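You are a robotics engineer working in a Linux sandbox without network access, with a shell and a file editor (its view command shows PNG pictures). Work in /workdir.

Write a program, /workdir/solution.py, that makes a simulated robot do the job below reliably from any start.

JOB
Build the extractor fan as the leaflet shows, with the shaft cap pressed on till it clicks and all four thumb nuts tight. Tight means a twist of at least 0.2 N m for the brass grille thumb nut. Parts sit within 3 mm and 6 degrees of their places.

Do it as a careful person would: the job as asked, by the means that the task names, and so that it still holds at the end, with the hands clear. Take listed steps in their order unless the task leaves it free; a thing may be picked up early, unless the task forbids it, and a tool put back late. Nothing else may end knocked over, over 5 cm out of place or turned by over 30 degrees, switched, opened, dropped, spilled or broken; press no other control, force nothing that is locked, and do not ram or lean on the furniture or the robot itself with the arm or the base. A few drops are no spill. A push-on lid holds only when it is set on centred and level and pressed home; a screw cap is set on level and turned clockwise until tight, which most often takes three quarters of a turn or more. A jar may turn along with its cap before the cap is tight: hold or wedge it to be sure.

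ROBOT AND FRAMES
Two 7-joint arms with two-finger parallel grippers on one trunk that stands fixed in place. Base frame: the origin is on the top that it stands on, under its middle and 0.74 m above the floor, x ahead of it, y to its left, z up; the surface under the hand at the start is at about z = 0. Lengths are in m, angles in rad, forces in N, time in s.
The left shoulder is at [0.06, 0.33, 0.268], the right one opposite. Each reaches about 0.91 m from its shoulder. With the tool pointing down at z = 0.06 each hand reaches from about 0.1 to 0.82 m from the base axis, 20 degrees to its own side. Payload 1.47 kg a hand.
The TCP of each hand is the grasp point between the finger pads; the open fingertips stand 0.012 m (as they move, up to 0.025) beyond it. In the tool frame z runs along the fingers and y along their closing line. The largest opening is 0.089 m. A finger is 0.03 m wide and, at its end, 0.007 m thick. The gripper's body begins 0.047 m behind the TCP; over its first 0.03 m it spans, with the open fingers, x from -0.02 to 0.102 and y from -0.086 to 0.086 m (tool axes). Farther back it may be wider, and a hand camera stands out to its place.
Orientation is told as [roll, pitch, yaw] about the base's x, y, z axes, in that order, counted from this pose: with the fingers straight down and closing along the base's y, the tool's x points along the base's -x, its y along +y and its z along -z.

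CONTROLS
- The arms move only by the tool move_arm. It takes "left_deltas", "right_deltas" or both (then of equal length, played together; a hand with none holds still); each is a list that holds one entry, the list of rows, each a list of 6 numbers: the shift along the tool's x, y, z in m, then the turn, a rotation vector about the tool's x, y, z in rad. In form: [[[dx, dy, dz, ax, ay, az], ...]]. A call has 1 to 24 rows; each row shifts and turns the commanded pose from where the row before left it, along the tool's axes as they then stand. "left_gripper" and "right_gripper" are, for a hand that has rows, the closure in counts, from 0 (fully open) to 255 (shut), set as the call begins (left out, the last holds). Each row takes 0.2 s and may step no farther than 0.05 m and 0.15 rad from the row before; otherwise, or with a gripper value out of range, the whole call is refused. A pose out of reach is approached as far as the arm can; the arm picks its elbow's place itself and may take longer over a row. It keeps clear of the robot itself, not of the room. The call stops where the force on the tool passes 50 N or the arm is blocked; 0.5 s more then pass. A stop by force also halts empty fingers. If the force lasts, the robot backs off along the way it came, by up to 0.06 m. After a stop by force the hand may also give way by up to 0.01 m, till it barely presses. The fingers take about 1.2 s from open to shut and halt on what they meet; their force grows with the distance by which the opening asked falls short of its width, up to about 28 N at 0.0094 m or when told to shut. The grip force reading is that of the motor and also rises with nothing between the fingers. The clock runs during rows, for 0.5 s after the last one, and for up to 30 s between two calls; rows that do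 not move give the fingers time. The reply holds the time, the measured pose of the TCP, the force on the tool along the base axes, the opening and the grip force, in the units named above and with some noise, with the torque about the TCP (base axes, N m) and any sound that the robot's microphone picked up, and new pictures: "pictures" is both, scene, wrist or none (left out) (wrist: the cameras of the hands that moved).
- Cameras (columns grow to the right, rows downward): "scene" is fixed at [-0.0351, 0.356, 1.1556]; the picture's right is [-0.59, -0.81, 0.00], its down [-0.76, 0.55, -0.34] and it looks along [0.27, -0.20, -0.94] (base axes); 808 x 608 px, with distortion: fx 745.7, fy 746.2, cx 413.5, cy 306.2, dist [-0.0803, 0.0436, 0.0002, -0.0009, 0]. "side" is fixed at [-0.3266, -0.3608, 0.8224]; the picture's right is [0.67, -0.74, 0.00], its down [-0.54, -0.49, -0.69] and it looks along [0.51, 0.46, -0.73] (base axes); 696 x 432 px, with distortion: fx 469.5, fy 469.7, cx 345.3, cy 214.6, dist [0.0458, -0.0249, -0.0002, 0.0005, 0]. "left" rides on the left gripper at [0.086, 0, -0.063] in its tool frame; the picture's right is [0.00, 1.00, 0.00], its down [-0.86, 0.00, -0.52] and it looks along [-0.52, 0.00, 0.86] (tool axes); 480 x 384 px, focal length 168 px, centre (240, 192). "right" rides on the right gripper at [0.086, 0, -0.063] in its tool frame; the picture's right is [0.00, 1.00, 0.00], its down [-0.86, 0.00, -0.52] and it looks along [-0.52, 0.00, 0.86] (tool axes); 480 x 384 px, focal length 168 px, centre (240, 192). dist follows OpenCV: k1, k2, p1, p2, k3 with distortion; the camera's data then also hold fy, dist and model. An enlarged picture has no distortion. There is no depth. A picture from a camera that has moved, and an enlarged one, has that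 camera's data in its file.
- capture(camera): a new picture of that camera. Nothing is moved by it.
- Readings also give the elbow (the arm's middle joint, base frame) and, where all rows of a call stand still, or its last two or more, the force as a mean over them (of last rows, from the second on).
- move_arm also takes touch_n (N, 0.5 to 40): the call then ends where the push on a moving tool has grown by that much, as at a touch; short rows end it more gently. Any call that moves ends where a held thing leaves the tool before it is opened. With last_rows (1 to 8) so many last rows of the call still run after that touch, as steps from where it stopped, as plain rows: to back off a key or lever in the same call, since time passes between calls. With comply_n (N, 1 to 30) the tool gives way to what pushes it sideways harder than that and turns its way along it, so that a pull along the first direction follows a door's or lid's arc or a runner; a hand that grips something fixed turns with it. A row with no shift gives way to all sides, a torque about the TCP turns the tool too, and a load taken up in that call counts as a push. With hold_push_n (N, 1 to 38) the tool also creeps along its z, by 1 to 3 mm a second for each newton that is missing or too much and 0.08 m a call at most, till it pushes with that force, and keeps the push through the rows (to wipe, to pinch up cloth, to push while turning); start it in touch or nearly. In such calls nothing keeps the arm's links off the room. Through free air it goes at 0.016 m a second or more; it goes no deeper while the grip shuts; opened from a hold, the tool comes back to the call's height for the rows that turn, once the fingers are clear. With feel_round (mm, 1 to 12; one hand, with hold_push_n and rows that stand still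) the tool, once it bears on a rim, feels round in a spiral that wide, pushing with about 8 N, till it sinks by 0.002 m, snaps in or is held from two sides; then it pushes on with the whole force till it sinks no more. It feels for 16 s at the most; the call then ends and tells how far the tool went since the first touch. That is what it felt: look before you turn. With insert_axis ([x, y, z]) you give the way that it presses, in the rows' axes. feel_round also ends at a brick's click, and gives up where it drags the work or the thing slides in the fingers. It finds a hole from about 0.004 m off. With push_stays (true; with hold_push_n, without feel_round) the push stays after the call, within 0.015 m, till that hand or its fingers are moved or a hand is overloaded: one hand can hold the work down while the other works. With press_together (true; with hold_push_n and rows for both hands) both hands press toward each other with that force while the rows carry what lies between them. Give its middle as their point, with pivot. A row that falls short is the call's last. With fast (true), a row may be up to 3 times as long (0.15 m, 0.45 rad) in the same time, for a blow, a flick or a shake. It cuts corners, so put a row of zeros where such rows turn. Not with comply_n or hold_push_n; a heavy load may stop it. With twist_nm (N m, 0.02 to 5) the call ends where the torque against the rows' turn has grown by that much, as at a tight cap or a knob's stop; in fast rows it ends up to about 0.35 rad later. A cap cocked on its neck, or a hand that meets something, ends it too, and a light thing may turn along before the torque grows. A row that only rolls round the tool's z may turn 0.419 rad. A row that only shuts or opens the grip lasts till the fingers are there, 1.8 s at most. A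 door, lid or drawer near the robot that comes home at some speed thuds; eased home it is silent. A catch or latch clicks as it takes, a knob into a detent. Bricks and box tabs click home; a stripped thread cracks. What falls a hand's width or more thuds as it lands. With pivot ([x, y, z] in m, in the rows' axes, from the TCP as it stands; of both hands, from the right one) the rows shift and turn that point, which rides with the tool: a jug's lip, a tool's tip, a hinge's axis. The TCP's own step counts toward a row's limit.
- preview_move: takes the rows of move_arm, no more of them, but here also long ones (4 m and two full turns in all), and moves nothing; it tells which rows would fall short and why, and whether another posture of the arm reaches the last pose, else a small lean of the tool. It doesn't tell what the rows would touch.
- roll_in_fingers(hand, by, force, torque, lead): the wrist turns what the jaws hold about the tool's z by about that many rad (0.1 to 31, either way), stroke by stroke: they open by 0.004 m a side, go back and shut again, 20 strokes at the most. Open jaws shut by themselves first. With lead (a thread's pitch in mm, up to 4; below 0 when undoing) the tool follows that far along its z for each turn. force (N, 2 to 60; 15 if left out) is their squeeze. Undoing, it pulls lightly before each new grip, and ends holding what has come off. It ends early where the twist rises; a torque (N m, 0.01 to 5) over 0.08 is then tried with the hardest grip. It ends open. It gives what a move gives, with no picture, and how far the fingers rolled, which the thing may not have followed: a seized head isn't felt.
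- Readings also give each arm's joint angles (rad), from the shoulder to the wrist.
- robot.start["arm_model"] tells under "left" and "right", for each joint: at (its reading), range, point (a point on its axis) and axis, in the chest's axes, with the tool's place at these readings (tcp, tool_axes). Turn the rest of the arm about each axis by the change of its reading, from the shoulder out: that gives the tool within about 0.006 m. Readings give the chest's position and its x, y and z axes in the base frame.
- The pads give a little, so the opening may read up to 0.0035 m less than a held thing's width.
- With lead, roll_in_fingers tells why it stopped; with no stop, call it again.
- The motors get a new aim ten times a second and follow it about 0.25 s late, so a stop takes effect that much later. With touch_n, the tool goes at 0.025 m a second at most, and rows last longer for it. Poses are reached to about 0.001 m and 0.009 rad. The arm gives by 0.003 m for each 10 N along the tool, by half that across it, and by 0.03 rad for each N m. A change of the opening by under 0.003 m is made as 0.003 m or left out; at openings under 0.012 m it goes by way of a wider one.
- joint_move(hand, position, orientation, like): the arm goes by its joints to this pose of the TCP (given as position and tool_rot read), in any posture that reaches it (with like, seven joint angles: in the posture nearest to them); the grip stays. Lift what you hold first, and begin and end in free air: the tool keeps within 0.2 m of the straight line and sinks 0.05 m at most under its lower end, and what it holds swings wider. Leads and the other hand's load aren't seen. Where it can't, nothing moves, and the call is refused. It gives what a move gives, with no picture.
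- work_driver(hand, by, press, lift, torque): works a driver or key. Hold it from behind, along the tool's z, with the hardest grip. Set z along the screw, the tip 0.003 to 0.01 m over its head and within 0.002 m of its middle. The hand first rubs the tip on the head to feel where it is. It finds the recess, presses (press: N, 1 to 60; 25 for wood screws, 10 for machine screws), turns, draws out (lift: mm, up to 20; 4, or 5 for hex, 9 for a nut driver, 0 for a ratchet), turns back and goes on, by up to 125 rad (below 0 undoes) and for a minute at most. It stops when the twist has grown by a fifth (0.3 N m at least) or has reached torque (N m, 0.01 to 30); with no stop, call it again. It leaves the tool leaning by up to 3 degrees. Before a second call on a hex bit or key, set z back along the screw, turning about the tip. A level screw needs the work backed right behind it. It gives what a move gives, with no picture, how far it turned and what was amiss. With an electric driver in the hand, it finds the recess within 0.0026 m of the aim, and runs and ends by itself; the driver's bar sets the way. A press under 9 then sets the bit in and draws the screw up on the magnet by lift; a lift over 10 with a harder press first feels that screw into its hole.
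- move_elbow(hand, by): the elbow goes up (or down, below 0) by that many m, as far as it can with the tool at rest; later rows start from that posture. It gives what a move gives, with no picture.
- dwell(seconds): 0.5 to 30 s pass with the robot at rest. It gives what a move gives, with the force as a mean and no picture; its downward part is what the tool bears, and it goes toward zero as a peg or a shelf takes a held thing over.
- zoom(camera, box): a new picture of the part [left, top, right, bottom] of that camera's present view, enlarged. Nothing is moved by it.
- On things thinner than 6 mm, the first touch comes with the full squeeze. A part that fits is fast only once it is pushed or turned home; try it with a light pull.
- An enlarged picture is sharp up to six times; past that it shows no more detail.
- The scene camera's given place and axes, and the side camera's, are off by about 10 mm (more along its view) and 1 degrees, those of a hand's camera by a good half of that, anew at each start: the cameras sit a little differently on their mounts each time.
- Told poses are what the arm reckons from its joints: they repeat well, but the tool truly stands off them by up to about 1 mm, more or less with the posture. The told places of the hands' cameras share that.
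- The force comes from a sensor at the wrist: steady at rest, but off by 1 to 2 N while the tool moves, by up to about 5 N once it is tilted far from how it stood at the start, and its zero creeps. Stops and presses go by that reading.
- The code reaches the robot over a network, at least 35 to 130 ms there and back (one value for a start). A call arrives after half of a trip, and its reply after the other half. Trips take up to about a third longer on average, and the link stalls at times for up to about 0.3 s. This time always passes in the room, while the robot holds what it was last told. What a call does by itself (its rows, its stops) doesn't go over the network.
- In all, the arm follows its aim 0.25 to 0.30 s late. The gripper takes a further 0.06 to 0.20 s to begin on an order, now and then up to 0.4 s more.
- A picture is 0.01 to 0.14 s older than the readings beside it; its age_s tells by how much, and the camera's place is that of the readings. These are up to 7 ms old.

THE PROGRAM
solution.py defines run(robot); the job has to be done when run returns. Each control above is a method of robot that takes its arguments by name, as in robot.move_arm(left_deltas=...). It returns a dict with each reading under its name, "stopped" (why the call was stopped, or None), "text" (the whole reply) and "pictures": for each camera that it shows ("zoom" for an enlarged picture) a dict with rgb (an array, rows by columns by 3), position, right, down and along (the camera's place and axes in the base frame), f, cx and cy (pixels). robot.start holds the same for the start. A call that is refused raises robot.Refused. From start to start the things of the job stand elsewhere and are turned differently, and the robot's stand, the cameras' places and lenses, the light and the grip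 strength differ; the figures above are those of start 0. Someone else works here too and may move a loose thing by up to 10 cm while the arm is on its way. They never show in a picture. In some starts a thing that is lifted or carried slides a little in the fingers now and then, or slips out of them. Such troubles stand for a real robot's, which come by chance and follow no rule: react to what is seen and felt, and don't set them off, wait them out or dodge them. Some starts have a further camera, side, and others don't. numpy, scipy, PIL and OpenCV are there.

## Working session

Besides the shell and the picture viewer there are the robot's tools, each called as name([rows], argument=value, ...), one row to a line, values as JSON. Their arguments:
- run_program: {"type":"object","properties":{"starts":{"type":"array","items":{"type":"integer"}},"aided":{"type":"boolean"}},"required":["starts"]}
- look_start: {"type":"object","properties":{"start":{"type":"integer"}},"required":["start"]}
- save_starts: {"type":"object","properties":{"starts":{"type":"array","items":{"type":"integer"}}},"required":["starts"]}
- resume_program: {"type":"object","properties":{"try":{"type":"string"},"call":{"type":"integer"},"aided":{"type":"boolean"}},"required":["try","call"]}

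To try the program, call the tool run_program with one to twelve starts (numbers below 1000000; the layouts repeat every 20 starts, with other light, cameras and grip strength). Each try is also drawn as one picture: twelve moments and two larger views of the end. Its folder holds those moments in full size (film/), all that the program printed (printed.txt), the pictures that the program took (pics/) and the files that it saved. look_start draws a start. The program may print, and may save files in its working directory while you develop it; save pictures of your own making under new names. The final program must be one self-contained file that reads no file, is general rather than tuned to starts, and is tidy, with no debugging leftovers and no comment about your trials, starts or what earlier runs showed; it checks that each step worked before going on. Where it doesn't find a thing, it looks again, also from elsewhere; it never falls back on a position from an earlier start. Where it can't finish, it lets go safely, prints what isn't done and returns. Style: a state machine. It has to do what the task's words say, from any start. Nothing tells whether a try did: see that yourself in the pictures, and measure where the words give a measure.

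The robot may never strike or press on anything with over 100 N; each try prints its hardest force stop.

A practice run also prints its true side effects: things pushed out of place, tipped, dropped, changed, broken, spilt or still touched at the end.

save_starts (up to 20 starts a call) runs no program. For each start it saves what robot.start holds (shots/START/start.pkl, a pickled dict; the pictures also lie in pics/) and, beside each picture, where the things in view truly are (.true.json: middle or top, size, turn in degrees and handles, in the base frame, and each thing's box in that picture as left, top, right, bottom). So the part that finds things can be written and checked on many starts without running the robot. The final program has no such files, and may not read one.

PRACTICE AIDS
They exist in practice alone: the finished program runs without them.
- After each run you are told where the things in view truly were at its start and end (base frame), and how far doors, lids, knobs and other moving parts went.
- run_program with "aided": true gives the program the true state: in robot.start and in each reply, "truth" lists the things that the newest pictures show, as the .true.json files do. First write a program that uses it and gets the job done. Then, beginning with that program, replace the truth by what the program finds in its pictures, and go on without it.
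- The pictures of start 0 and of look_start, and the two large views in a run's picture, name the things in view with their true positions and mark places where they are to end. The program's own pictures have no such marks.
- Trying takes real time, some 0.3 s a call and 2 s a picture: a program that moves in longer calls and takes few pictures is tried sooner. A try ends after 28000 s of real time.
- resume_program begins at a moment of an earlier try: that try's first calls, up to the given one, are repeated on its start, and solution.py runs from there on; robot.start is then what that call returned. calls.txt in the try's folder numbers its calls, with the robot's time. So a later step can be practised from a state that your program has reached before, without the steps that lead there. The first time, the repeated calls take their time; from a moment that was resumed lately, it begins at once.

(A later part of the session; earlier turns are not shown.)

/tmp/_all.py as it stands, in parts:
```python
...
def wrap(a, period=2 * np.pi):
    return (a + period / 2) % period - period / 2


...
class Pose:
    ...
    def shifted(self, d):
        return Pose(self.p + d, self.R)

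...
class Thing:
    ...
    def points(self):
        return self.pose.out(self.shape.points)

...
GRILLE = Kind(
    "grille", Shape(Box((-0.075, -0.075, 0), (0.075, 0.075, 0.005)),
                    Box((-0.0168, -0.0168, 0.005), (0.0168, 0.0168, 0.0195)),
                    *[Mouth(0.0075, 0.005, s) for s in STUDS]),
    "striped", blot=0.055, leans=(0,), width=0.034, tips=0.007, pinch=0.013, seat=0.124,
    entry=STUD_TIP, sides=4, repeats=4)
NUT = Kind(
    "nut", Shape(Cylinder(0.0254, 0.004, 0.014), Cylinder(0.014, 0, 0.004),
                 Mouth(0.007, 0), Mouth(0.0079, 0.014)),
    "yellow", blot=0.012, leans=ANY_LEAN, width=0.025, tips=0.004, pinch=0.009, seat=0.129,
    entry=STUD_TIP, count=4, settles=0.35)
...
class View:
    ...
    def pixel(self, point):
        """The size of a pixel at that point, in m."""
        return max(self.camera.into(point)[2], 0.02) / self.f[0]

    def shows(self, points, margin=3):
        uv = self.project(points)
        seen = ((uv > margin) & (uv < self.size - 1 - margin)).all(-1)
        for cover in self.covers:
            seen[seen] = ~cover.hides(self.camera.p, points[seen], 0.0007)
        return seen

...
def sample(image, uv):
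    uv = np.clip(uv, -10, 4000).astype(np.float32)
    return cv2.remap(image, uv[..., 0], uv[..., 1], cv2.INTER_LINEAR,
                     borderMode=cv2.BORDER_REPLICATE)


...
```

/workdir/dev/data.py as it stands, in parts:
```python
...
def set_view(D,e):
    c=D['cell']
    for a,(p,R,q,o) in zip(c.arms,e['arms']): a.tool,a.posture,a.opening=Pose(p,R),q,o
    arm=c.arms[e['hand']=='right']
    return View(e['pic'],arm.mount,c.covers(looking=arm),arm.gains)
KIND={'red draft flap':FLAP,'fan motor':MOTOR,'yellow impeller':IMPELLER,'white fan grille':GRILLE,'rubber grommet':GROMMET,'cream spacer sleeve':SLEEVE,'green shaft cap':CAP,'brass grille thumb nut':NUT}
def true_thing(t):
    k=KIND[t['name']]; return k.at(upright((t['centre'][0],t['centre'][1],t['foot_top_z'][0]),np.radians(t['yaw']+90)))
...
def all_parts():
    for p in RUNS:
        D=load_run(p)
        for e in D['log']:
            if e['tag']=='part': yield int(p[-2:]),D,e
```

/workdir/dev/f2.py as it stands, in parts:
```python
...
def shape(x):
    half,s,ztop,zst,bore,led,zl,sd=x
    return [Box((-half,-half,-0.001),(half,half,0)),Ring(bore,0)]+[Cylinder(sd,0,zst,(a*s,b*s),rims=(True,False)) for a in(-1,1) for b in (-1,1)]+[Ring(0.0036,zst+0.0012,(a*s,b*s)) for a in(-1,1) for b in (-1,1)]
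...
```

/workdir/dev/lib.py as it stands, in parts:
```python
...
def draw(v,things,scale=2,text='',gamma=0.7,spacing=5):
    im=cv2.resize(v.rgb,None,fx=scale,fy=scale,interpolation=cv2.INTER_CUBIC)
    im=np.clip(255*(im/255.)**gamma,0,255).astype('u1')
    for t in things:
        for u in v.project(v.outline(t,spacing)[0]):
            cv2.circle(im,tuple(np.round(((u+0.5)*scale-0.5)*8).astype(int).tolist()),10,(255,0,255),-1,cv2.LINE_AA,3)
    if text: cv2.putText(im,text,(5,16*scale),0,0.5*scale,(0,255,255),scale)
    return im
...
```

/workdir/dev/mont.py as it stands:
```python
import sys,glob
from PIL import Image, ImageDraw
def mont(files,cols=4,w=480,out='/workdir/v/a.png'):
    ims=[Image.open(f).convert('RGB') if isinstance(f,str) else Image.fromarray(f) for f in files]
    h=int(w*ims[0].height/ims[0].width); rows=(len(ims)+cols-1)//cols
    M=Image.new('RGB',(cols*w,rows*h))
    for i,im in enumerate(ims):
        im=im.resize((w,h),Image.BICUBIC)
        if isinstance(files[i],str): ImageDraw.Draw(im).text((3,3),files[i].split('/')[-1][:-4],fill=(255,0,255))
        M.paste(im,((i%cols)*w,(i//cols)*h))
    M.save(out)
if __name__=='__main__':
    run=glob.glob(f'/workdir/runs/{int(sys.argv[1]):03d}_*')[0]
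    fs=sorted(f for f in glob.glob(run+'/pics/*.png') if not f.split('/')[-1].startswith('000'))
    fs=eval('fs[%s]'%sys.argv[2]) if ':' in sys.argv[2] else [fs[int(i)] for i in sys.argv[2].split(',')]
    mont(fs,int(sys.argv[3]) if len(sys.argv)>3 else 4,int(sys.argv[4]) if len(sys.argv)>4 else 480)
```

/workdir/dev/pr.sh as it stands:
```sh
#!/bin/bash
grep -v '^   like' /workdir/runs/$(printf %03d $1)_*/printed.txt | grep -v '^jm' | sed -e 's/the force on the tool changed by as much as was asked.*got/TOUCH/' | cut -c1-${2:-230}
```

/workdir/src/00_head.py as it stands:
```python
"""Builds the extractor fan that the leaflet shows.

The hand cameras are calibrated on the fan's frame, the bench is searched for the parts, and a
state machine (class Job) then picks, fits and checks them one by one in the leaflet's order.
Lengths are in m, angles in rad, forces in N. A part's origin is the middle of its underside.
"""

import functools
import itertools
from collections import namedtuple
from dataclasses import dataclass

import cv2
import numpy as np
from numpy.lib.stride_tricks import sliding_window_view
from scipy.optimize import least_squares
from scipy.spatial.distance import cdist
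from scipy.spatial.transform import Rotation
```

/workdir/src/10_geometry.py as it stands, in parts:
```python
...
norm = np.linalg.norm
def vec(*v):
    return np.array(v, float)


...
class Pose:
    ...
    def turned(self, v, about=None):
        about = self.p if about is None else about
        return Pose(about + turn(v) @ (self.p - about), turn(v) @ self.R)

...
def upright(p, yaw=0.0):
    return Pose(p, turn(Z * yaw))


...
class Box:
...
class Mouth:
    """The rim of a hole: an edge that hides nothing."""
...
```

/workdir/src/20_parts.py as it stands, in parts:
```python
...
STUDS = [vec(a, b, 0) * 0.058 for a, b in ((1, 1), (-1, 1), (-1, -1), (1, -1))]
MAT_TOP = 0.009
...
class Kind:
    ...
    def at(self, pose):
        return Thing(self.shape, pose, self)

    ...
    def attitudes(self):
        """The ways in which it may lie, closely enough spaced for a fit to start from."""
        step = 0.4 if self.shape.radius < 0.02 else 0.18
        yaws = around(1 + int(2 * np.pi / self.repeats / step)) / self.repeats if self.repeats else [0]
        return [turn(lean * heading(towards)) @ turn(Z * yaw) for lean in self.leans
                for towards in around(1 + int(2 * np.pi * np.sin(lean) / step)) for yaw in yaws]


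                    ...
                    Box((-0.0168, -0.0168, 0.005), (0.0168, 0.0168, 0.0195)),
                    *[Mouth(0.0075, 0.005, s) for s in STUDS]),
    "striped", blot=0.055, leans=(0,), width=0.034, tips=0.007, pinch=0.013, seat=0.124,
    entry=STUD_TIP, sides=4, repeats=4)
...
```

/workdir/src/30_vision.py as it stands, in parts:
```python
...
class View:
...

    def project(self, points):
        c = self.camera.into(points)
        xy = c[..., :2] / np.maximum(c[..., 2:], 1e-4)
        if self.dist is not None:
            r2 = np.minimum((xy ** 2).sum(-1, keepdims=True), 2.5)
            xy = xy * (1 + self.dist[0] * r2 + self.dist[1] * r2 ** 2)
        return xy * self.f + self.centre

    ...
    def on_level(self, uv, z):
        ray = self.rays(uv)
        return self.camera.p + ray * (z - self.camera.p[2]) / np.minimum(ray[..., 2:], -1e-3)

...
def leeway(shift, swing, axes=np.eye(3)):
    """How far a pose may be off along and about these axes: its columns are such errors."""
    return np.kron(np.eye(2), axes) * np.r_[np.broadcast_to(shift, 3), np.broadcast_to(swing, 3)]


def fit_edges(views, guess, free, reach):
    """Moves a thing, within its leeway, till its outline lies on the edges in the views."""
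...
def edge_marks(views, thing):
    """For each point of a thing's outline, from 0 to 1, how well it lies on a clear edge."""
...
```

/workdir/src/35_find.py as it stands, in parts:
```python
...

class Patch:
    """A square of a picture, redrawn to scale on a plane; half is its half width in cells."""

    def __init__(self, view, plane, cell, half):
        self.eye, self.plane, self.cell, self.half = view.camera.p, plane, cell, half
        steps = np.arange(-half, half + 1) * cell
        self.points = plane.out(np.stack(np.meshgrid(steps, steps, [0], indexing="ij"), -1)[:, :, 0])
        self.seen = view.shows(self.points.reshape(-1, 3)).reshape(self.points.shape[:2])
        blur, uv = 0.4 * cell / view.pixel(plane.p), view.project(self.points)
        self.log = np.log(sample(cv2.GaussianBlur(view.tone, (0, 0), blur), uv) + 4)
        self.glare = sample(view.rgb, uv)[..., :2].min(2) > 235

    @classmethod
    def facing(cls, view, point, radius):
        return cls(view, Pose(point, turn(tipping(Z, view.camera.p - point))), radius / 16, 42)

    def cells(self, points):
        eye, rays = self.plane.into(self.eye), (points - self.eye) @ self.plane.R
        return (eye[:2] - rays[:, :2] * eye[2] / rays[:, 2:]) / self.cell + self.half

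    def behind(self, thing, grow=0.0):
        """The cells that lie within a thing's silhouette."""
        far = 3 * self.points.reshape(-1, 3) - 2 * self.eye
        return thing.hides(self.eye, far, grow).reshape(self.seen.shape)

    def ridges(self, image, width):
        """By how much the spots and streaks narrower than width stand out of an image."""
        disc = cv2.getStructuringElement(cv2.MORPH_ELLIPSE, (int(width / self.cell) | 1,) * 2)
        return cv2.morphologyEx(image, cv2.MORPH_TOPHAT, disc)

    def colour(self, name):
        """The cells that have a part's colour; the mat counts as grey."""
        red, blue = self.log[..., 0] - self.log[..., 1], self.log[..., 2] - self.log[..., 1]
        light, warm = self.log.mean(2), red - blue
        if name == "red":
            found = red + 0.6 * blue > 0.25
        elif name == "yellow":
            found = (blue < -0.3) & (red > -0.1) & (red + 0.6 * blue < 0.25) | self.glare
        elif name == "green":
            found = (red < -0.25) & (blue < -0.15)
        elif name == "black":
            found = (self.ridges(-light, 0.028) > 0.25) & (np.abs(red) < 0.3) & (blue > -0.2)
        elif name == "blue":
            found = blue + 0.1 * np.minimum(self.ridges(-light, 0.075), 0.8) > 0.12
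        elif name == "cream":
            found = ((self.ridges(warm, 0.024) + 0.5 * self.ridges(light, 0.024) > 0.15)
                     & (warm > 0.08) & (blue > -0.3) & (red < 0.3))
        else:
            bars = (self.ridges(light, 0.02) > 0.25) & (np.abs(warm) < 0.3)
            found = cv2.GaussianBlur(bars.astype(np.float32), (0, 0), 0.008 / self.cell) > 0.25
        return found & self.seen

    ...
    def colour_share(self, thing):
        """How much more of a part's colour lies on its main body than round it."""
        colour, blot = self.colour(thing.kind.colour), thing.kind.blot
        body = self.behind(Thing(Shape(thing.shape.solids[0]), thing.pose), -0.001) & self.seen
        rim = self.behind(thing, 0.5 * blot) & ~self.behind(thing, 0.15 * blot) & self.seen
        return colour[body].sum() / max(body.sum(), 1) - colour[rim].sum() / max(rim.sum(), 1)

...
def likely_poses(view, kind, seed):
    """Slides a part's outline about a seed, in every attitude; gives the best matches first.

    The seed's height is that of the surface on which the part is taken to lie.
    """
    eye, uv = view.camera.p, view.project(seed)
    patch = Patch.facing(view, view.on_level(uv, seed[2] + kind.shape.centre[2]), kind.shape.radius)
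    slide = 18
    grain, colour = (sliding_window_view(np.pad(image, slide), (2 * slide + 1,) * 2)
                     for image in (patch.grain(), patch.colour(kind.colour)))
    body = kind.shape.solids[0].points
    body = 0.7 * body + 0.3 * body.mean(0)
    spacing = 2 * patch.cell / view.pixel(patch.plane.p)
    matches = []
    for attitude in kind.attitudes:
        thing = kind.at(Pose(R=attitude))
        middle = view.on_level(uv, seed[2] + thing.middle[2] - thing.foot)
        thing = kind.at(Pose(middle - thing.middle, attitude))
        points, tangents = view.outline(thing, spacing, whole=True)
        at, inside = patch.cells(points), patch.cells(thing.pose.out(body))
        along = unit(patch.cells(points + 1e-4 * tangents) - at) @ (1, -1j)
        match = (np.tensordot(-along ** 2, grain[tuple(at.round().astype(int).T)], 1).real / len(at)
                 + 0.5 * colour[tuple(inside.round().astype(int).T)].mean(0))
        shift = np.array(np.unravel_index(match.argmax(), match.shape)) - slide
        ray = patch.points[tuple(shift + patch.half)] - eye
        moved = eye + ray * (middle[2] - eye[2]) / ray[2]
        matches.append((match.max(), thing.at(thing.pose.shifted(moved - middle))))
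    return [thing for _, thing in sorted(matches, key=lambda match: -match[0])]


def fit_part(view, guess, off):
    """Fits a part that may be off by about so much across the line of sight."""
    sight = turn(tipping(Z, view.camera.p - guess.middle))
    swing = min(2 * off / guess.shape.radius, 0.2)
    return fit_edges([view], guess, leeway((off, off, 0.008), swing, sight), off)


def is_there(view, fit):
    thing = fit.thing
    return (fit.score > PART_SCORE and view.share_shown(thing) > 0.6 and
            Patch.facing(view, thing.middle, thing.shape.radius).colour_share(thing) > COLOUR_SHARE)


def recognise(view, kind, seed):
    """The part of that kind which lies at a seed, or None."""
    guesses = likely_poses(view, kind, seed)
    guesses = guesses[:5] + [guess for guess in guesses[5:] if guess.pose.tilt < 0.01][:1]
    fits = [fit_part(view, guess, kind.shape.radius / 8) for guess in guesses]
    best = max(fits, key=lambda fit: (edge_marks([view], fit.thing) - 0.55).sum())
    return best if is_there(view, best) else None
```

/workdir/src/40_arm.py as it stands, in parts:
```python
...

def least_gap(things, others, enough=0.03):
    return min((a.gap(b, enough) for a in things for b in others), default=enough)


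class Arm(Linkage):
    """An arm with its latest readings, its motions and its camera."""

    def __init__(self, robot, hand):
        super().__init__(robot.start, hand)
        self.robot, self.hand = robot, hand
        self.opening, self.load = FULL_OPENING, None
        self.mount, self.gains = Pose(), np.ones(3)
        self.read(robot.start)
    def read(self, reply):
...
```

View /workdir/v/a.png

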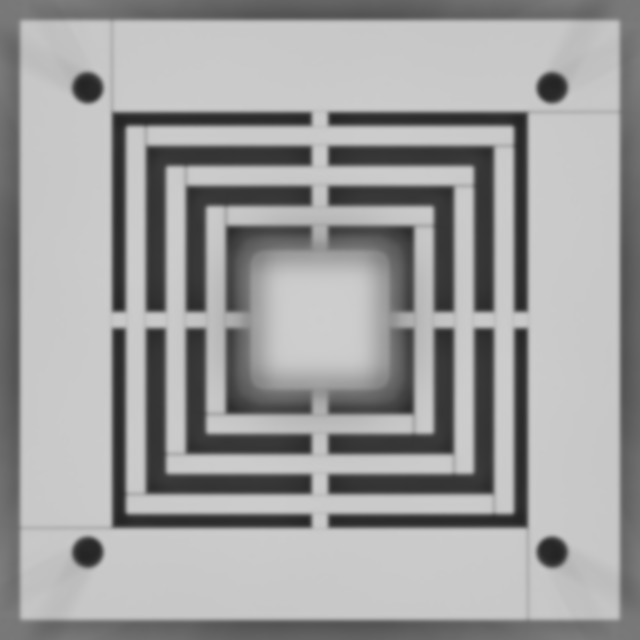

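```bash
cd /workdir && dev/pr.sh 12 170 | grep -v '^   q' | grep -v -i 'thumb nut\|grommet' | tail -42 | cut -c1-170; echo; dev/pr.sh 10 150 | grep -E '^(press|touch|back|pull|right press|right touch)|press' | head -20
```

```text
spin -1.83 t 448.4 r [0.3881, -0.0977, 0.1736] [-0.002, 0.0, 0.261] F [0.4, 0.5, -0.1] T [-0.07, 0.06, -0.01] w 0.036 0.0 []
spin 5.70 t 453.4 r [0.3883, -0.0978, 0.1729] [-0.002, 0.003, 0.838] F [0.2, -2.1, 3.3] T [-0.11, 0.08, 0.01] w 0.0251 27.8 []
   TRUTH [([0.181, 0.309, 0.007], 122.0, 0, [0.0, 0.014]), ([0.229, 0.315, 0.016], 81.0, 0, [0.009, 0.023]), ([0.389, -0.098, 0.15], -34.0, 0, [0.143, 0.157]), ([0.141, -
spin -5.70 t 457.9 r [0.3886, -0.0974, 0.1717] [0.004, -0.002, 0.265] F [0.1, 0.2, -0.3] T [-0.04, 0.03, 0.0] w 0.0343 0.0 []
spin 5.70 t 462.2 r [0.3888, -0.0975, 0.1711] [0.0, -0.002, 0.838] F [0.8, 0.3, -0.2] T [-0.06, 0.08, 0.01] w 0.0257 27.9 []
   TRUTH [([0.181, 0.309, 0.007], 122.0, 0, [0.0, 0.014]), ([0.229, 0.315, 0.016], 81.0, 0, [0.009, 0.023]), ([0.389, -0.098, 0.149], 0.0, 0, [0.142, 0.156]), ([0.141, -0
spin -5.70 t 466.5 r [0.3885, -0.0974, 0.1706] [0.0, -0.002, 0.258] F [0.1, 0.3, -0.4] T [-0.06, 0.02, -0.01] w 0.0343 0.0 []
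spin 5.70 t 471.0 r [0.3888, -0.0976, 0.1698] [0.0, -0.002, 0.84] F [-0.1, 0.0, 1.9] T [-0.1, 0.1, -0.01] w 0.0244 28.2 []
   TRUTH [([0.181, 0.309, 0.007], 122.0, 0, [0.0, 0.014]), ([0.229, 0.315, 0.016], 81.0, 0, [0.009, 0.023]), ([0.389, -0.097, 0.148], 32.0, 0, [0.141, 0.155]), ([0.141, -
spin -5.70 t 475.3 r [0.3887, -0.0973, 0.1692] [0.0, -0.002, 0.264] F [0.2, 0.6, -0.2] T [-0.09, 0.03, -0.02] w 0.0343 0.1 []
spin 5.70 t 480.8 r [0.3887, -0.0977, 0.1682] [0.0, 0.002, 0.843] F [0.1, 0.4, 0.1] T [-0.05, 0.04, -0.03] w 0.0238 27.9 []
   TRUTH [([0.181, 0.309, 0.007], 122.0, 0, [0.0, 0.014]), ([0.229, 0.315, 0.016], 81.0, 0, [0.009, 0.023]), ([0.389, -0.097, 0.147], 70.0, 0, [0.14, 0.154]), ([0.141, -0
spin -5.70 t 485.0 r [0.3885, -0.0975, 0.1678] [0.002, -0.005, 0.262] F [0.3, 1.0, -0.2] T [-0.14, 0.04, -0.02] w 0.034 0.2 []
spin 5.70 t 490.1 r [0.3886, -0.0978, 0.167] [0.0, 0.002, 0.838] F [0.3, 0.1, 0.2] T [-0.05, 0.04, 0.0] w 0.0251 27.9 []
   TRUTH [([0.181, 0.309, 0.007], 122.0, 0, [0.0, 0.014]), ([0.229, 0.315, 0.016], 81.0, 0, [0.009, 0.023]), ([0.389, -0.097, 0.146], 103.0, 0, [0.139, 0.153]), ([0.141, 
spin -5.70 t 494.4 r [0.3885, -0.0975, 0.1667] [0.004, 0.002, 0.258] F [0.1, 0.6, -0.5] T [-0.08, 0.02, -0.02] w 0.034 0.1 []
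spin 5.70 t 499.7 r [0.3889, -0.0977, 0.1657] [0.0, 0.003, 0.838] F [-0.9, 0.3, 2.9] T [-0.15, 0.02, 0.01] w 0.0257 27.9 []
   TRUTH [([0.181, 0.309, 0.007], 122.0, 0, [0.0, 0.014]), ([0.229, 0.315, 0.016], 81.0, 0, [0.009, 0.023]), ([0.389, -0.097, 0.145], 137.0, 0, [0.138, 0.152]), ([0.141, 
spin -5.70 t 504.1 r [0.3888, -0.0971, 0.1651] [0.001, 0.0, 0.262] F [0.2, 0.5, -0.3] T [-0.08, 0.04, -0.01] w 0.0343 0.2 []
spin 4.00 t 509.3 r [0.3892, -0.0974, 0.1646] [0.0, 0.0, -3.009] F [0.1, 0.5, -0.2] T [-0.08, 0.05, -0.04] w 0.0248 27.1 ['stopped in row 15 (right hand): the torque grew
   TRUTH [([0.181, 0.309, 0.007], 122.0, 0, [0.0, 0.014]), ([0.229, 0.315, 0.016], 81.0, 0, [0.009, 0.023]), ([0.389, -0.097, 0.145], -53.0, 0, [0.138, 0.152]), ([0.141, 
spin 0.08 t 510.6 r [0.3892, -0.0974, 0.1646] [0.0, 0.0, -3.084] F [0.4, 1.0, -0.3] T [-0.04, 0.06, 0.12] w 0.0248 27.8 []
spin 0.08 t 511.7 r [0.3892, -0.0974, 0.1646] [0.0, 0.0, 3.117] F [0.4, 0.4, -0.6] T [-0.1, 0.0, 0.17] w 0.0248 27.8 []
spin 0.08 t 512.8 r [0.3891, -0.0978, 0.1647] [0.002, 0.0, 3.04] F [0.3, 0.5, -0.4] T [-0.06, 0.01, 0.14] w 0.0248 28.2 []
spin 0.08 t 513.9 r [0.3891, -0.0978, 0.1647] [0.002, 0.0, 2.964] F [0.4, 0.1, -0.3] T [-0.07, 0.04, 0.24] w 0.0248 27.6 []
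spin 0.08 t 515.0 r [0.389, -0.0979, 0.1647] [0.002, 0.0, 2.887] F [0.0, -0.1, 0.0] T [-0.11, 0.04, 0.29] w 0.0248 27.9 []
spin 0.08 t 516.1 r [0.389, -0.0979, 0.1647] [0.002, 0.0, 2.805] F [0.2, 0.1, -0.5] T [-0.09, -0.02, 0.34] w 0.0248 28.0 []
spin 0.08 t 517.2 r [0.3889, -0.0979, 0.1645] [0.002, 0.0, 2.725] F [-0.1, 0.1, -0.2] T [-0.07, -0.02, 0.32] w 0.0248 28.1 []
spin 0.08 t 519.1 r [0.3889, -0.0978, 0.1644] [0.005, 0.0, 2.644] F [-1.6, -1.1, -0.3] T [-0.11, 0.05, 0.21] w 0.0251 27.7 []
spin 0.08 t 520.3 r [0.3888, -0.0977, 0.1646] [0.01, -0.003, 2.567] F [-2.3, -0.1, -0.4] T [-0.15, 0.12, 0.26] w 0.0251 27.4 []
spin 0.08 t 521.4 r [0.3892, -0.0976, 0.1647] [0.005, 0.003, 2.485] F [-2.2, 0.7, -0.3] T [-0.1, 0.09, 0.21] w 0.0257 28.3 []
spin 0.08 t 522.5 r [0.3899, -0.0971, 0.1648] [0.005, 0.006, 2.4] F [-0.7, -0.9, -0.4] T [-0.18, -0.02, 0.13] w 0.0251 27.2 []
spin 0.08 t 523.6 r [0.3891, -0.0975, 0.1643] [0.0, 0.0, 2.316] F [0.0, -0.1, -0.4] T [-0.07, 0.05, 0.08] w 0.0251 27.8 []
spin 0.08 t 524.7 r [0.389, -0.0964, 0.1652] [0.002, 0.0, 2.238] F [-0.1, -0.1, -0.3] T [-0.12, 0.02, 0.02] w 0.0248 27.7 []
spin 0.08 t 525.8 r [0.3889, -0.0969, 0.1643] [0.002, -0.002, 2.155] F [-0.2, 0.8, -0.4] T [-0.11, 0.05, -0.04] w 0.0241 28.0 []
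spin 0.08 t 527.0 r [0.3889, -0.0972, 0.1645] [0.005, -0.002, 2.089] F [-2.1, -0.2, -0.6] T [-0.15, 0.08, 0.24] w 0.0238 27.8 []
spin 0.08 t 528.1 r [0.3889, -0.0974, 0.1645] [0.007, 0.004, 2.012] F [-2.9, -2.3, -0.4] T [-0.16, 0.1, 0.36] w 0.0238 27.3 []
spin 0.08 t 529.2 r [0.3886, -0.0979, 0.1644] [0.007, 0.005, 1.934] F [-2.7, -2.2, -0.6] T [-0.19, 0.08, 0.49] w 0.0241 28.0 []
spin 0.08 t 530.5 r [0.3889, -0.0978, 0.1645] [0.005, 0.003, 1.852] F [-3.6, -2.8, -0.1] T [-0.07, 0.06, 0.42] w 0.0241 27.8 []
spin 0.08 t 531.6 r [0.3887, -0.0969, 0.1646] [0.005, 0.0, 1.766] F [-3.5, -1.2, -0.3] T [-0.18, 0.11, 0.36] w 0.0248 28.1 []
spin 0.08 t 532.7 r [0.3887, -0.0981, 0.1645] [0.007, 0.003, 1.688] F [-2.5, -0.8, -0.6] T [-0.13, 0.04, 0.31] w 0.0251 27.9 []
   TRUTH [([0.181, 0.309, 0.007], 122.0, 0, [0.0, 0.014]), ([0.229, 0.315, 0.016], 81.0, 0, [0.009, 0.023]), ([0.388, -0.097, 0.146], -93.0, 1, [0.139, 0.153]), ([0.141, 

touch t 246.1 r [0.3313, -0.0376, 0.1463] [-0.002, 0.002, -1.572] F [0.5, 0.2, 0.5] T [-0.09, 0.08, 0.0] w 0.0182 28.8 ["stopped in row 7 (right hand)
press t 247.6 r [0.3314, -0.0376, 0.1463] [0.0, 0.002, -1.572] F [0.2, -0.5, 3.0] T [-0.11, 0.09, 0.0] w 0.0182 27.5 []
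press t 248.9 r [0.3314, -0.0378, 0.146] [-0.002, 0.0, -1.572] F [-1.6, -2.3, 7.3] T [-0.15, 0.13, -0.01] w 0.0182 28.3 []
press t 250.2 r [0.3313, -0.0382, 0.1423] [-0.002, 0.002, -1.572] F [-0.1, -0.2, 2.7] T [-0.1, 0.06, -0.01] w 0.0182 28.0 []
press t 251.5 r [0.3314, -0.038, 0.1422] [-0.002, 0.0, -1.572] F [-1.3, -3.1, 5.9] T [-0.16, 0.08, -0.01] w 0.0182 28.5 []
press t 252.8 r [0.3315, -0.0381, 0.1422] [0.0, 0.002, -1.572] F [-2.0, -2.2, 7.6] T [-0.13, 0.08, -0.01] w 0.0182 28.0 []
press t 254.1 r [0.3315, -0.0381, 0.1421] [0.0, 0.002, -1.572] F [-2.8, -3.1, 9.7] T [-0.15, 0.12, -0.01] w 0.0182 28.1 []
press t 255.4 r [0.3315, -0.038, 0.1421] [0.0, 0.002, -1.572] F [-4.5, -4.6, 13.9] T [-0.2, 0.15, -0.01] w 0.0182 27.9 []
press t 256.7 r [0.3316, -0.038, 0.1419] [0.0, 0.002, -1.572] F [-5.1, -5.5, 16.0] T [-0.23, 0.2, -0.01] w 0.0182 27.8 []
press t 258.0 r [0.3315, -0.0385, 0.141] [-0.002, 0.0, -1.574] F [-6.4, -8.8, 19.3] T [-0.26, 0.2, -0.02] w 0.0182 27.8 ['heard: snap']
press t 259.3 r [0.3316, -0.0383, 0.1406] [-0.002, 0.0, -1.574] F [-7.0, -9.2, 20.7] T [-0.27, 0.21, -0.03] w 0.0175 27.8 []
press t 260.6 r [0.3312, -0.0376, 0.139] [0.0, 0.004, -1.572] F [-7.3, -7.4, 21.2] T [-0.24, 0.2, -0.03] w 0.0175 28.1 []
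press t 261.9 r [0.3315, -0.0372, 0.1383] [0.0, 0.002, -1.574] F [-7.6, -7.9, 22.0] T [-0.25, 0.2, -0.05] w 0.0175 27.8 []
press t 263.2 r [0.3316, -0.0372, 0.1383] [0.0, 0.002, -1.574] F [-8.6, -9.5, 25.1] T [-0.25, 0.23, -0.04] w 0.0175 27.7 []
press t 264.6 r [0.3316, -0.0371, 0.1383] [0.0, 0.002, -1.574] F [-10.2, -11.1, 29.5] T [-0.32, 0.27, -0.04] w 0.0175 28.0 []
press t 265.9 r [0.3317, -0.0371, 0.1383] [0.0, 0.002, -1.574] F [-11.1, -12.1, 31.7] T [-0.33, 0.29, -0.04] w 0.0175 27.7 []
press t 267.2 r [0.3317, -0.0371, 0.1382] [0.0, 0.004, -1.573] F [-12.1, -11.3, 35.1] T [-0.36, 0.36, -0.05] w 0.0175 28.3 []
back t 268.4 r [0.3317, -0.0372, 0.1383] [0.0, 0.005, -1.573] F [-2.5, -1.0, 9.0] T [-0.1, 0.12, -0.04] w 0.0175 27.9 []
pull t 269.7 r [0.3317, -0.0372, 0.1383] [0.0, 0.005, -1.573] F [-1.6, -0.2, 6.7] T [-0.06, 0.1, -0.04] w 0.0175 27.5 []
pull t 271.0 r [0.3317, -0.0371, 0.1383] [0.0, 0.004, -1.573] F [-1.2, -1.6, 5.4] T [-0.08, 0.09, -0.03] w 0.0175 28.1 []
```

```bash
cd /workdir && python3 - <<'P'
s=open('src/20_parts.py').read()
s=s.replace('''                    *[Mouth(0.0075, 0.005, s) for s in STUDS]),
    "striped", blot=0.055,''','''                    Box((-0.052, -0.052, 0.005), (0.052, 0.052, 0.005)),
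                    *[Mouth(0.0078, 0.005, s) for s in STUDS]),
    "white", blot=0.07,''')
open('src/20_parts.py','w').write(s)
s=open('src/35_find.py').read()
s=s.replace('''            bars = (self.ridges(light, 0.02) > 0.25) & (np.abs(warm) < 0.3)
            found = cv2.GaussianBlur(bars.astype(np.float32), (0, 0), 0.008 / self.cell) > 0.25
''','''            found = (self.ridges(light, 0.05) > 0.15) & (np.abs(warm) < 0.17)
''')
a=s.index('def recognise')
s=s[:a]+'''def recognise(view, kind, seed):
    """The fit of the part of that kind which lies at a seed, or None."""
    seed = view.on_level(view.project(likely_poses(view, kind, seed)[0].middle), seed[2])
    guesses = likely_poses(view, kind, seed)
    guesses = guesses[:5] + [guess for guess in guesses[5:] if guess.pose.tilt < 0.01][:1]
    fits = [fit_part(view, guess, kind.shape.radius / 8) for guess in guesses]
    best = max(fits, key=lambda fit: (edge_marks([view], fit.thing) - 0.55).sum())
    return best if is_there(view, best) else None


def set_straight(view, fit, supports, levels):
    """A fitted part, stood upright on one of the levels if the picture allows that."""
    thing = fit.thing
    if thing.kind.either_end and thing.pose.tilt > np.pi / 2:
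        thing = thing.at(thing.pose.turned(np.pi * thing.pose.R[:, 0], thing.middle))
    for level in sorted(levels, key=lambda z: abs(z - thing.foot)):
        if thing.pose.tilt > 0.35 or abs(level - thing.foot) > 0.012:
            break
        middle = view.on_level(view.project(thing.middle), level + thing.shape.centre[2])
        stood = thing.at(upright(middle - thing.shape.centre, thing.pose.yaw))
        stood, score, _ = fit_edges([view], stood, leeway((0.002, 0.002, 0), (0, 0, 0.05)), 0.0012)
        if score > fit.score - 0.05 and abs(least_gap([stood], supports)) < 0.0015:
            return stood
    return thing
'''
open('src/35_find.py','w').write(s)

s=open('src/30_vision.py').read()
s=s.replace('''    def project(self, points):''','''    def without(self, uncover):
        """The same view, less the covers for which uncover holds."""
        view = copy.copy(self)
        view.covers = [cover for cover in self.covers if not uncover(cover)]
        return view

    def project(self, points):''')
open('src/30_vision.py','w').write(s)
s=open('src/00_head.py').read()
s=s.replace('import functools\n','import copy\nimport functools\nimport heapq\n')
open('src/00_head.py','w').write(s)
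s=open('src/40_arm.py').read()
a=s.index('def least_gap'); b=s.index('class Arm(')
lg=s[a:b]; s=s[:a]+s[b:]
open('src/40_arm.py','w').write(s)
s=open('src/10_geometry.py').read().rstrip('\n')+'\n\n\n'+lg.rstrip('\n')+'\n'
open('src/10_geometry.py','w').write(s)
P
cat > /tmp/t4.py <<'P'
exec(open('/workdir/dev/lib.py').read()); exec(open('/workdir/dev/data.py').read())
from collections import defaultdict
rng=np.random.default_rng(1); R=defaultdict(list); bad=[]
only=sys.argv[1].split(',') if len(sys.argv)>1 else None
for s,D,e in all_parts():
    t=e['truth']; k=KIND[t['name']]
    if only and k.name not in only: continue
    v=set_view(D,e); c=vec(*t['centre']); seed=v.on_level(v.project(c+rng.normal(0,0.2,3)*k.shape.radius),0.005)
    f=recognise(v,k,seed)
    if f is None: print('miss',s,k.name); bad.append(draw(v,[],1,f'{s} miss')); continue
    th=set_straight(v,f,D['cell'].bench.floor,(0,MAT_TOP))
    cs=Patch.facing(v,th.middle,th.shape.radius).colour_share(th)
    d=th.middle-c; tl=np.degrees(th.pose.tilt)
    r=(f.score,cs,norm(d[:2])*1e3,d[2]*1e3,tl-t['tilt']); R[k.name].append(r)
    if r[0]<0.72 or r[2]>3 or abs(r[4])>3 or abs(r[3])>2: bad.append(draw(v,[th],1,f'{s} {r[0]:.2f} {cs:.2f} {r[2]:.1f} {r[3]:.1f} t{tl:.0f}/{t["tilt"]}'))
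for k,a in R.items():
    a=np.array(a); print(f'{k:9s}',*[f'{n} {np.percentile(a[:,i],[0,10,50,90,100]).round(2 if i<2 else 1)}' for i,n in enumerate(['sc','col','lat','z','tilt'])])
print(len(bad))
if bad: mont(bad[:24],6,320)
P
export OMP_NUM_THREADS=1 OPENBLAS_NUM_THREADS=1; time python3 /tmp/t4.py
```

```text
miss 23 motor
miss 24 motor
miss 25 grille
miss 27 grille
motor     sc [0.72 0.76 0.83 0.87 0.91] col [0.79 0.81 0.92 0.98 1.  ] lat [0.1 0.3 0.7 1.6 2.1] z [-1.1 -1.1 -1.1  0.2  0.5] tilt [0.  0.  0.  0.5 0.5]
nut       sc [0.86 0.9  0.93 0.96 0.97] col [0.9  0.94 0.99 1.   1.  ] lat [0.1 0.4 0.7 1.5 3.2] z [-3.9 -0.   0.   0.   0.6] tilt [-0.4  0.   0.   0.  15.9]
sleeve    sc [0.79 0.83 0.9  0.96 0.97] col [0.88 0.96 1.   1.   1.  ] lat [0.2 0.4 0.6 1.4 2.3] z [-0. -0. -0. -0.  0.] tilt [0. 0. 0. 0. 0.]
flap      sc [0.82 0.84 0.88 0.93 0.94] col [1. 1. 1. 1. 1.] lat [0.2 0.3 0.8 1.6 1.8] z [-0.9 -0.9 -0.9 -0.9  0.4] tilt [0.  0.  0.  0.  0.4]
grommet   sc [0.87 0.92 0.95 0.96 0.98] col [0.65 0.82 0.94 1.   1.  ] lat [0.  0.3 0.7 1.4 2. ] z [-1.7 -0.   0.   0.   0. ] tilt [-0.5  0.   0.   0.   0. ]
impeller  sc [0.87 0.87 0.89 0.91 0.91] col [0.89 1.   1.   1.   1.  ] lat [0.2 0.5 0.8 1.5 2.3] z [0.1 0.1 0.1 0.1 0.1] tilt [0. 0. 0. 0. 0.]
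grille    sc [0.7  0.9  0.94 0.96 0.96] col [0.44 0.49 0.69 0.77 0.8 ] lat [ 0.2  0.5  0.7  1.3 24.6] z [-0.3 -0.3 -0.3 -0.3 -0.3] tilt [0. 0. 0. 0. 0.]
cap       sc [0.8  0.89 0.95 0.96 0.97] col [0.96 0.98 1.   1.   1.  ] lat [0.3 0.4 0.8 1.4 1.8] z [-2.5 -0.5 -0.5 -0.5  0.3] tilt [-0.   0.   0.   0.   0.3]
8
real	1m43.934s
user	1m43.610s
sys	0m0.204s
```

View /workdir/v/a.png

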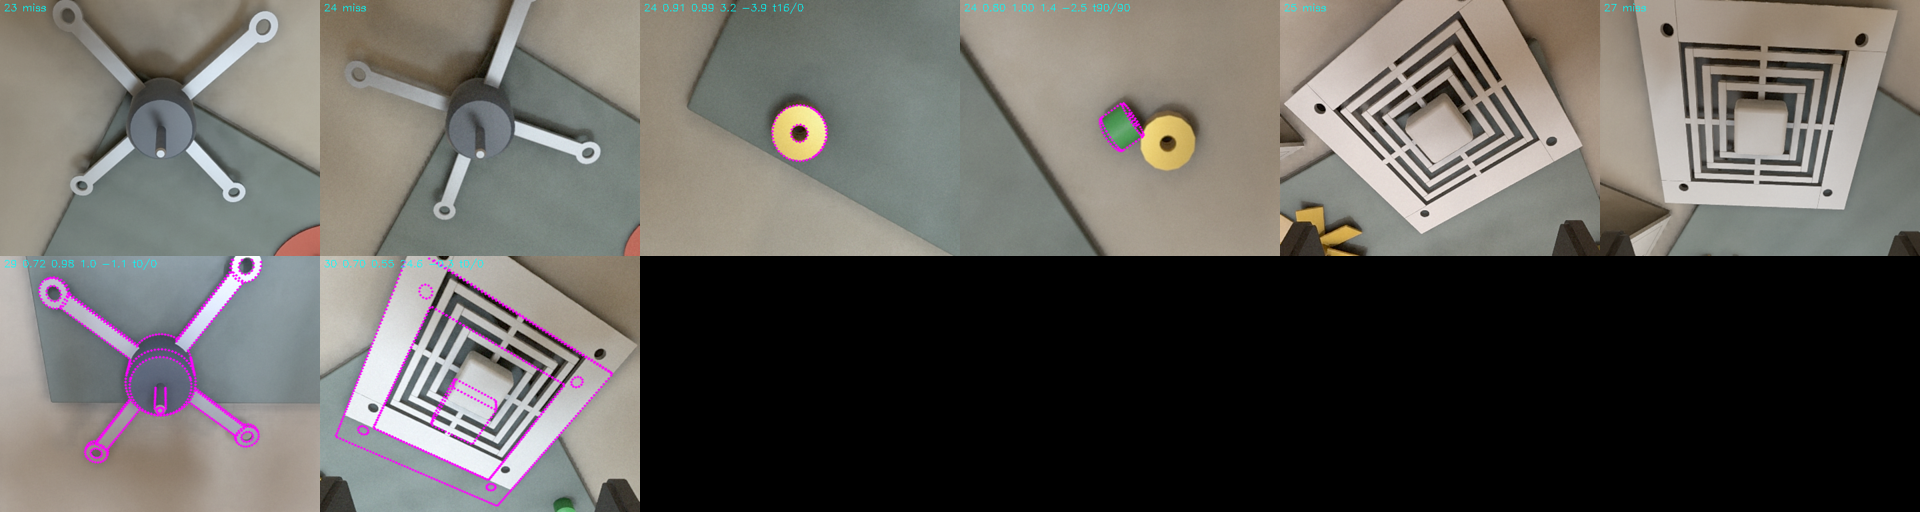

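```bash
cd /workdir && python3 - <<'P'
s=open('src/35_find.py').read()
a=s.index('class Patch'); b=s.index('    def behind')
s=s[:a]+'''class Patch:
    """A square of a picture, redrawn to scale on the level of its centre."""

    def __init__(self, view, centre, cell, half_width):
        self.eye, self.centre, self.cell = view.camera.p, centre, cell
        self.half = int(half_width / cell)
        steps = np.arange(-self.half, self.half + 1) * cell
        self.points = centre + np.stack(np.meshgrid(steps, steps, [0], indexing="ij"), -1)[:, :, 0]
        self.seen = view.shows(self.points.reshape(-1, 3)).reshape(self.points.shape[:2])
        blur, uv = 0.4 * cell / view.pixel(centre), view.project(self.points)
        self.log = np.log(sample(cv2.GaussianBlur(view.tone, (0, 0), blur), uv) + 4)
        self.glare = sample(view.rgb, uv)[..., :2].min(2) > 235

    @classmethod
    def of_part(cls, view, middle, kind):
        radius = kind.shape.radius
        return cls(view, middle, min(radius / 16, 0.004), radius + min(2 * radius, 0.08))

    def cells(self, points):
        rays = points - self.eye
        on_level = self.eye + rays * (self.centre[2] - self.eye[2]) / np.minimum(rays[:, 2:], -1e-3)
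        return np.clip((on_level - self.centre)[:, :2] / self.cell + self.half, 0, 2 * self.half)

'''+s[b:]
a=s.index('    eye, uv = view.camera.p, view.project(seed)'); b=s.index('    slide = 18')
s=s[:a]+'''    uv = view.project(seed)
    patch = Patch.of_part(view, view.on_level(uv, seed[2] + kind.shape.centre[2]), kind)
'''+s[b:]
s=s.replace('view.pixel(patch.plane.p)','view.pixel(patch.centre)')
s=s.replace('''        ray = patch.points[tuple(shift + patch.half)] - eye
        moved = eye + ray * (middle[2] - eye[2]) / ray[2]
        matches.append((match.max(), thing.at(thing.pose.shifted(moved - middle))))''','''        matches.append((match.max(), thing.at(thing.pose.shifted(np.r_[shift * patch.cell, 0]))))''')
s=s.replace('Patch.facing(view, thing.middle, thing.shape.radius)','Patch.of_part(view, thing.middle, thing.kind)')
s=s.replace('fit_part(view, guess, kind.shape.radius / 8)','fit_part(view, guess, min(kind.shape.radius / 8, 0.006))')
s=s.replace('swing = min(2 * off / guess.shape.radius, 0.2)','swing = min(2 * off / guess.shape.radius, 0.2)')
s=s.replace('if score > fit.score - 0.05 and','if score > fit.score - 0.08 and')
open('src/35_find.py','w').write(s)
s=open('src/20_parts.py').read()
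s=s.replace('step = 0.4 if self.shape.radius < 0.02 else 0.18','step = np.clip(0.007 / self.shape.radius, 0.12, 0.4)')
open('src/20_parts.py','w').write(s)
P
sed -i 's/Patch.facing(v,th.middle,th.shape.radius)/Patch.of_part(v,th.middle,k)/' /tmp/t4.py; export OMP_NUM_THREADS=1 OPENBLAS_NUM_THREADS=1; (python3 /tmp/t4.py motor,flap,cap,sleeve > /tmp/o1 &  python3 /tmp/t4.py grille,nut,grommet,impeller; wait; cat /tmp/o1)
```

```text
miss 20 grille
miss 28 grille
nut       sc [0.86 0.9  0.93 0.96 0.97] col [0.92 0.94 0.99 1.   1.  ] lat [0.1 0.4 0.7 1.5 3.2] z [-3.9 -0.   0.   0.   0.6] tilt [-0.4  0.   0.   0.  15.9]
grommet   sc [0.87 0.92 0.95 0.96 0.98] col [0.66 0.83 0.95 1.   1.  ] lat [0.  0.3 0.7 1.4 2. ] z [-1.6 -0.   0.   0.   0. ] tilt [-0.5  0.   0.   0.   0. ]
impeller  sc [0.87 0.87 0.89 0.91 0.91] col [0.91 1.   1.   1.   1.  ] lat [0.2 0.5 0.8 1.6 2.3] z [0.1 0.1 0.1 0.1 0.1] tilt [0. 0. 0. 0. 0.]
grille    sc [0.68 0.9  0.94 0.96 0.96] col [0.52 0.62 0.79 0.87 0.89] lat [0.2 0.5 0.7 1.3 1.5] z [-0.3 -0.3 -0.3 -0.3 -0.2] tilt [0. 0. 0. 0. 0.]
4
motor     sc [0.72 0.77 0.83 0.87 0.91] col [0.78 0.8  0.9  0.97 0.99] lat [0.1 0.3 0.7 1.5 2.1] z [-1.1 -1.1 -1.1  0.1  0.5] tilt [0.  0.  0.  0.4 0.6]
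sleeve    sc [0.78 0.83 0.9  0.96 0.97] col [0.88 0.95 1.   1.   1.  ] lat [0.2 0.4 0.6 1.4 2.3] z [-0. -0. -0. -0.  0.] tilt [0. 0. 0. 0. 0.]
flap      sc [0.82 0.84 0.87 0.92 0.94] col [1. 1. 1. 1. 1.] lat [0.2 0.3 0.8 1.6 1.8] z [-0.9 -0.9 -0.9 -0.9  0.4] tilt [0.  0.  0.  0.  0.5]
cap       sc [0.79 0.89 0.95 0.96 0.96] col [0.97 0.98 1.   1.   1.  ] lat [0.3 0.4 0.8 1.4 1.8] z [-2.4 -0.5 -0.5 -0.5  0.3] tilt [-0.   0.   0.   0.   0.2]
2
```

```bash
cd /workdir && cat > /tmp/t6.py <<'P'
exec(open('/workdir/dev/lib.py').read()); exec(open('/workdir/dev/data.py').read())
rng=np.random.default_rng(1)
for s,D,e in all_parts():
    t=e['truth']; k=KIND[t['name']]
    if k is GRILLE:
        v=set_view(D,e); c=vec(*t['centre']); out=[]
        for i in range(3):
            seed=v.on_level(v.project(c+rng.normal(0,0.15,3)*k.shape.radius),0.005)
            seed=v.on_level(v.project(likely_poses(v,k,seed)[0].middle),seed[2]); g=likely_poses(v,k,seed)
            fs=[fit_part(v,x,0.006) for x in g[:5]]
            if max(f.score for f in fs)<0.85: print(s,round(norm(v.camera.p-c),2),[(round(norm((x.middle-c)[:2])*1e3),round(float(wrap(x.pose.yaw-np.radians(t['yaw']),np.pi/2)),2),round(f.score,2)) for x,f in zip(g,fs)])
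    if k is NUT and s==24:
        v=set_view(D,e); c=vec(*t['centre']); f=recognise(v,k,v.on_level(v.project(c),0.005))
        if f.thing.pose.tilt>0.2:
            u=fit_edges([v],true_thing(t),leeway((0.002,0.002,0),(0,0,0.05)),0.0012); print(t,f.score,f.thing.foot,u.score,u.thing.middle,least_gap([u.thing],D['cell'].bench.floor),f.thing.middle)
P
OMP_NUM_THREADS=1 python3 /tmp/t6.py
```

```text
20 0.2 [(9, 0.0, np.float64(0.51)), (9, 0.11, np.float64(0.48)), (7, -0.11, np.float64(0.64)), (10, 0.22, np.float64(0.31)), (7, -0.22, np.float64(0.3))]
21 0.21 [(7, 0.06, np.float64(0.7)), (6, -0.05, np.float64(0.69)), (3, 0.17, np.float64(0.47)), (3, -0.17, np.float64(0.45)), (8, -0.28, np.float64(0.31))]
21 0.21 [(8, 0.06, np.float64(0.54)), (8, -0.05, np.float64(0.69)), (3, -0.17, np.float64(0.45)), (3, 0.17, np.float64(0.46)), (14, 0.28, np.float64(0.31))]
21 0.21 [(7, -0.05, np.float64(0.57)), (6, 0.06, np.float64(0.71)), (2, 0.17, np.float64(0.46)), (2, -0.17, np.float64(0.46)), (10, -0.28, np.float64(0.31))]
23 0.2 [(7, 0.01, np.float64(0.65)), (7, -0.1, np.float64(0.44)), (6, 0.13, np.float64(0.66)), (6, -0.21, np.float64(0.35)), (15, 0.24, np.float64(0.28))]
{'name': 'brass grille thumb nut', 'centre': [0.215, 0.399, 0.016], 'size': [0.026, 0.026, 0.014], 'yaw': 96.0, 'tilt': 0, 'foot_top_z': [0.009, 0.023]} 0.9115167602403181 0.0035791341901248684 0.8686919241234722 [0.2147 0.3987 0.016 ] 0.0 [0.2126 0.3969 0.0122]
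24 0.21 [(9, 0.05, np.float64(0.51)), (8, -0.06, np.float64(0.57)), (4, 0.16, np.float64(0.52)), (4, -0.17, np.float64(0.43)), (10, 0.28, np.float64(0.29))]
25 0.21 [(8, 0.01, np.float64(0.69)), (8, -0.1, np.float64(0.54)), (8, 0.12, np.float64(0.52)), (11, 0.23, np.float64(0.32)), (15, -0.22, np.float64(0.29))]
28 0.21 [(3, -0.01, np.float64(0.66)), (7, 0.1, np.float64(0.66)), (9, -0.12, np.float64(0.47)), (7, 0.21, np.float64(0.35)), (9, -0.23, np.float64(0.32))]
31 0.21 [(6, -0.04, np.float64(0.67)), (6, 0.07, np.float64(0.55)), (5, -0.15, np.float64(0.55)), (7, 0.19, np.float64(0.34)), (12, -0.26, np.float64(0.28))]
```

```bash
cd /workdir && python3 - <<'P'
s=open('src/20_parts.py').read()
s=s.replace('''                    Box((-0.052, -0.052, 0.005), (0.052, 0.052, 0.005)),
''','')
open('src/20_parts.py','w').write(s)
s=open('src/35_find.py').read()
s=s.replace("(0, 0, 0.05)), 0.0012)","(0, 0, 0.05)), 0.002)").replace("min(kind.shape.radius / 8, 0.006)","min(kind.shape.radius / 8, 0.008)")
open('src/35_find.py','w').write(s)
P
sed -i 's/fit_part(v,x,0.006)/fit_part(v,x,0.008)/' /tmp/t6.py; export OMP_NUM_THREADS=1; (python3 /tmp/t4.py motor,nut,grille >/tmp/o1 & python3 /tmp/t6.py; wait; cat /tmp/o1)
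```

```text
{'name': 'brass grille thumb nut', 'centre': [0.215, 0.399, 0.016], 'size': [0.026, 0.026, 0.014], 'yaw': 96.0, 'tilt': 0, 'foot_top_z': [0.009, 0.023]} 0.9115167602403181 0.0035791341901248684 0.8686919241234722 [0.2147 0.3987 0.016 ] 0.0 [0.2126 0.3969 0.0122]
31 0.21 [(5, -0.04, np.float64(0.83)), (5, 0.07, np.float64(0.83)), (8, -0.15, np.float64(0.84)), (10, 0.19, np.float64(0.56)), (11, -0.26, np.float64(0.26))]
31 0.21 [(5, -0.04, np.float64(0.84)), (8, 0.07, np.float64(0.84)), (5, -0.15, np.float64(0.84)), (16, 0.19, np.float64(0.27)), (10, -0.26, np.float64(0.31))]
31 0.21 [(4, -0.04, np.float64(0.84)), (8, 0.07, np.float64(0.83)), (4, -0.15, np.float64(0.83)), (13, 0.19, np.float64(0.29)), (13, 0.3, np.float64(0.27))]
motor     sc [0.72 0.77 0.83 0.87 0.91] col [0.78 0.8  0.9  0.97 0.99] lat [0.1 0.3 0.7 1.5 2.1] z [-1.1 -1.1 -1.1  0.1  0.5] tilt [0.  0.  0.  0.4 0.6]
nut       sc [0.86 0.9  0.93 0.97 0.97] col [0.92 0.94 0.99 1.   1.  ] lat [0.1 0.3 0.7 1.4 1.9] z [-0.8 -0.   0.   0.   0.6] tilt [-0.4  0.   0.   0.   0.5]
grille    sc [0.83 0.88 0.91 0.95 0.95] col [0.53 0.61 0.73 0.87 0.89] lat [0.1 0.4 0.8 1.2 1.4] z [-0.3 -0.3 -0.3 -0.3 -0.2] tilt [0. 0. 0. 0. 0.]
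1
```

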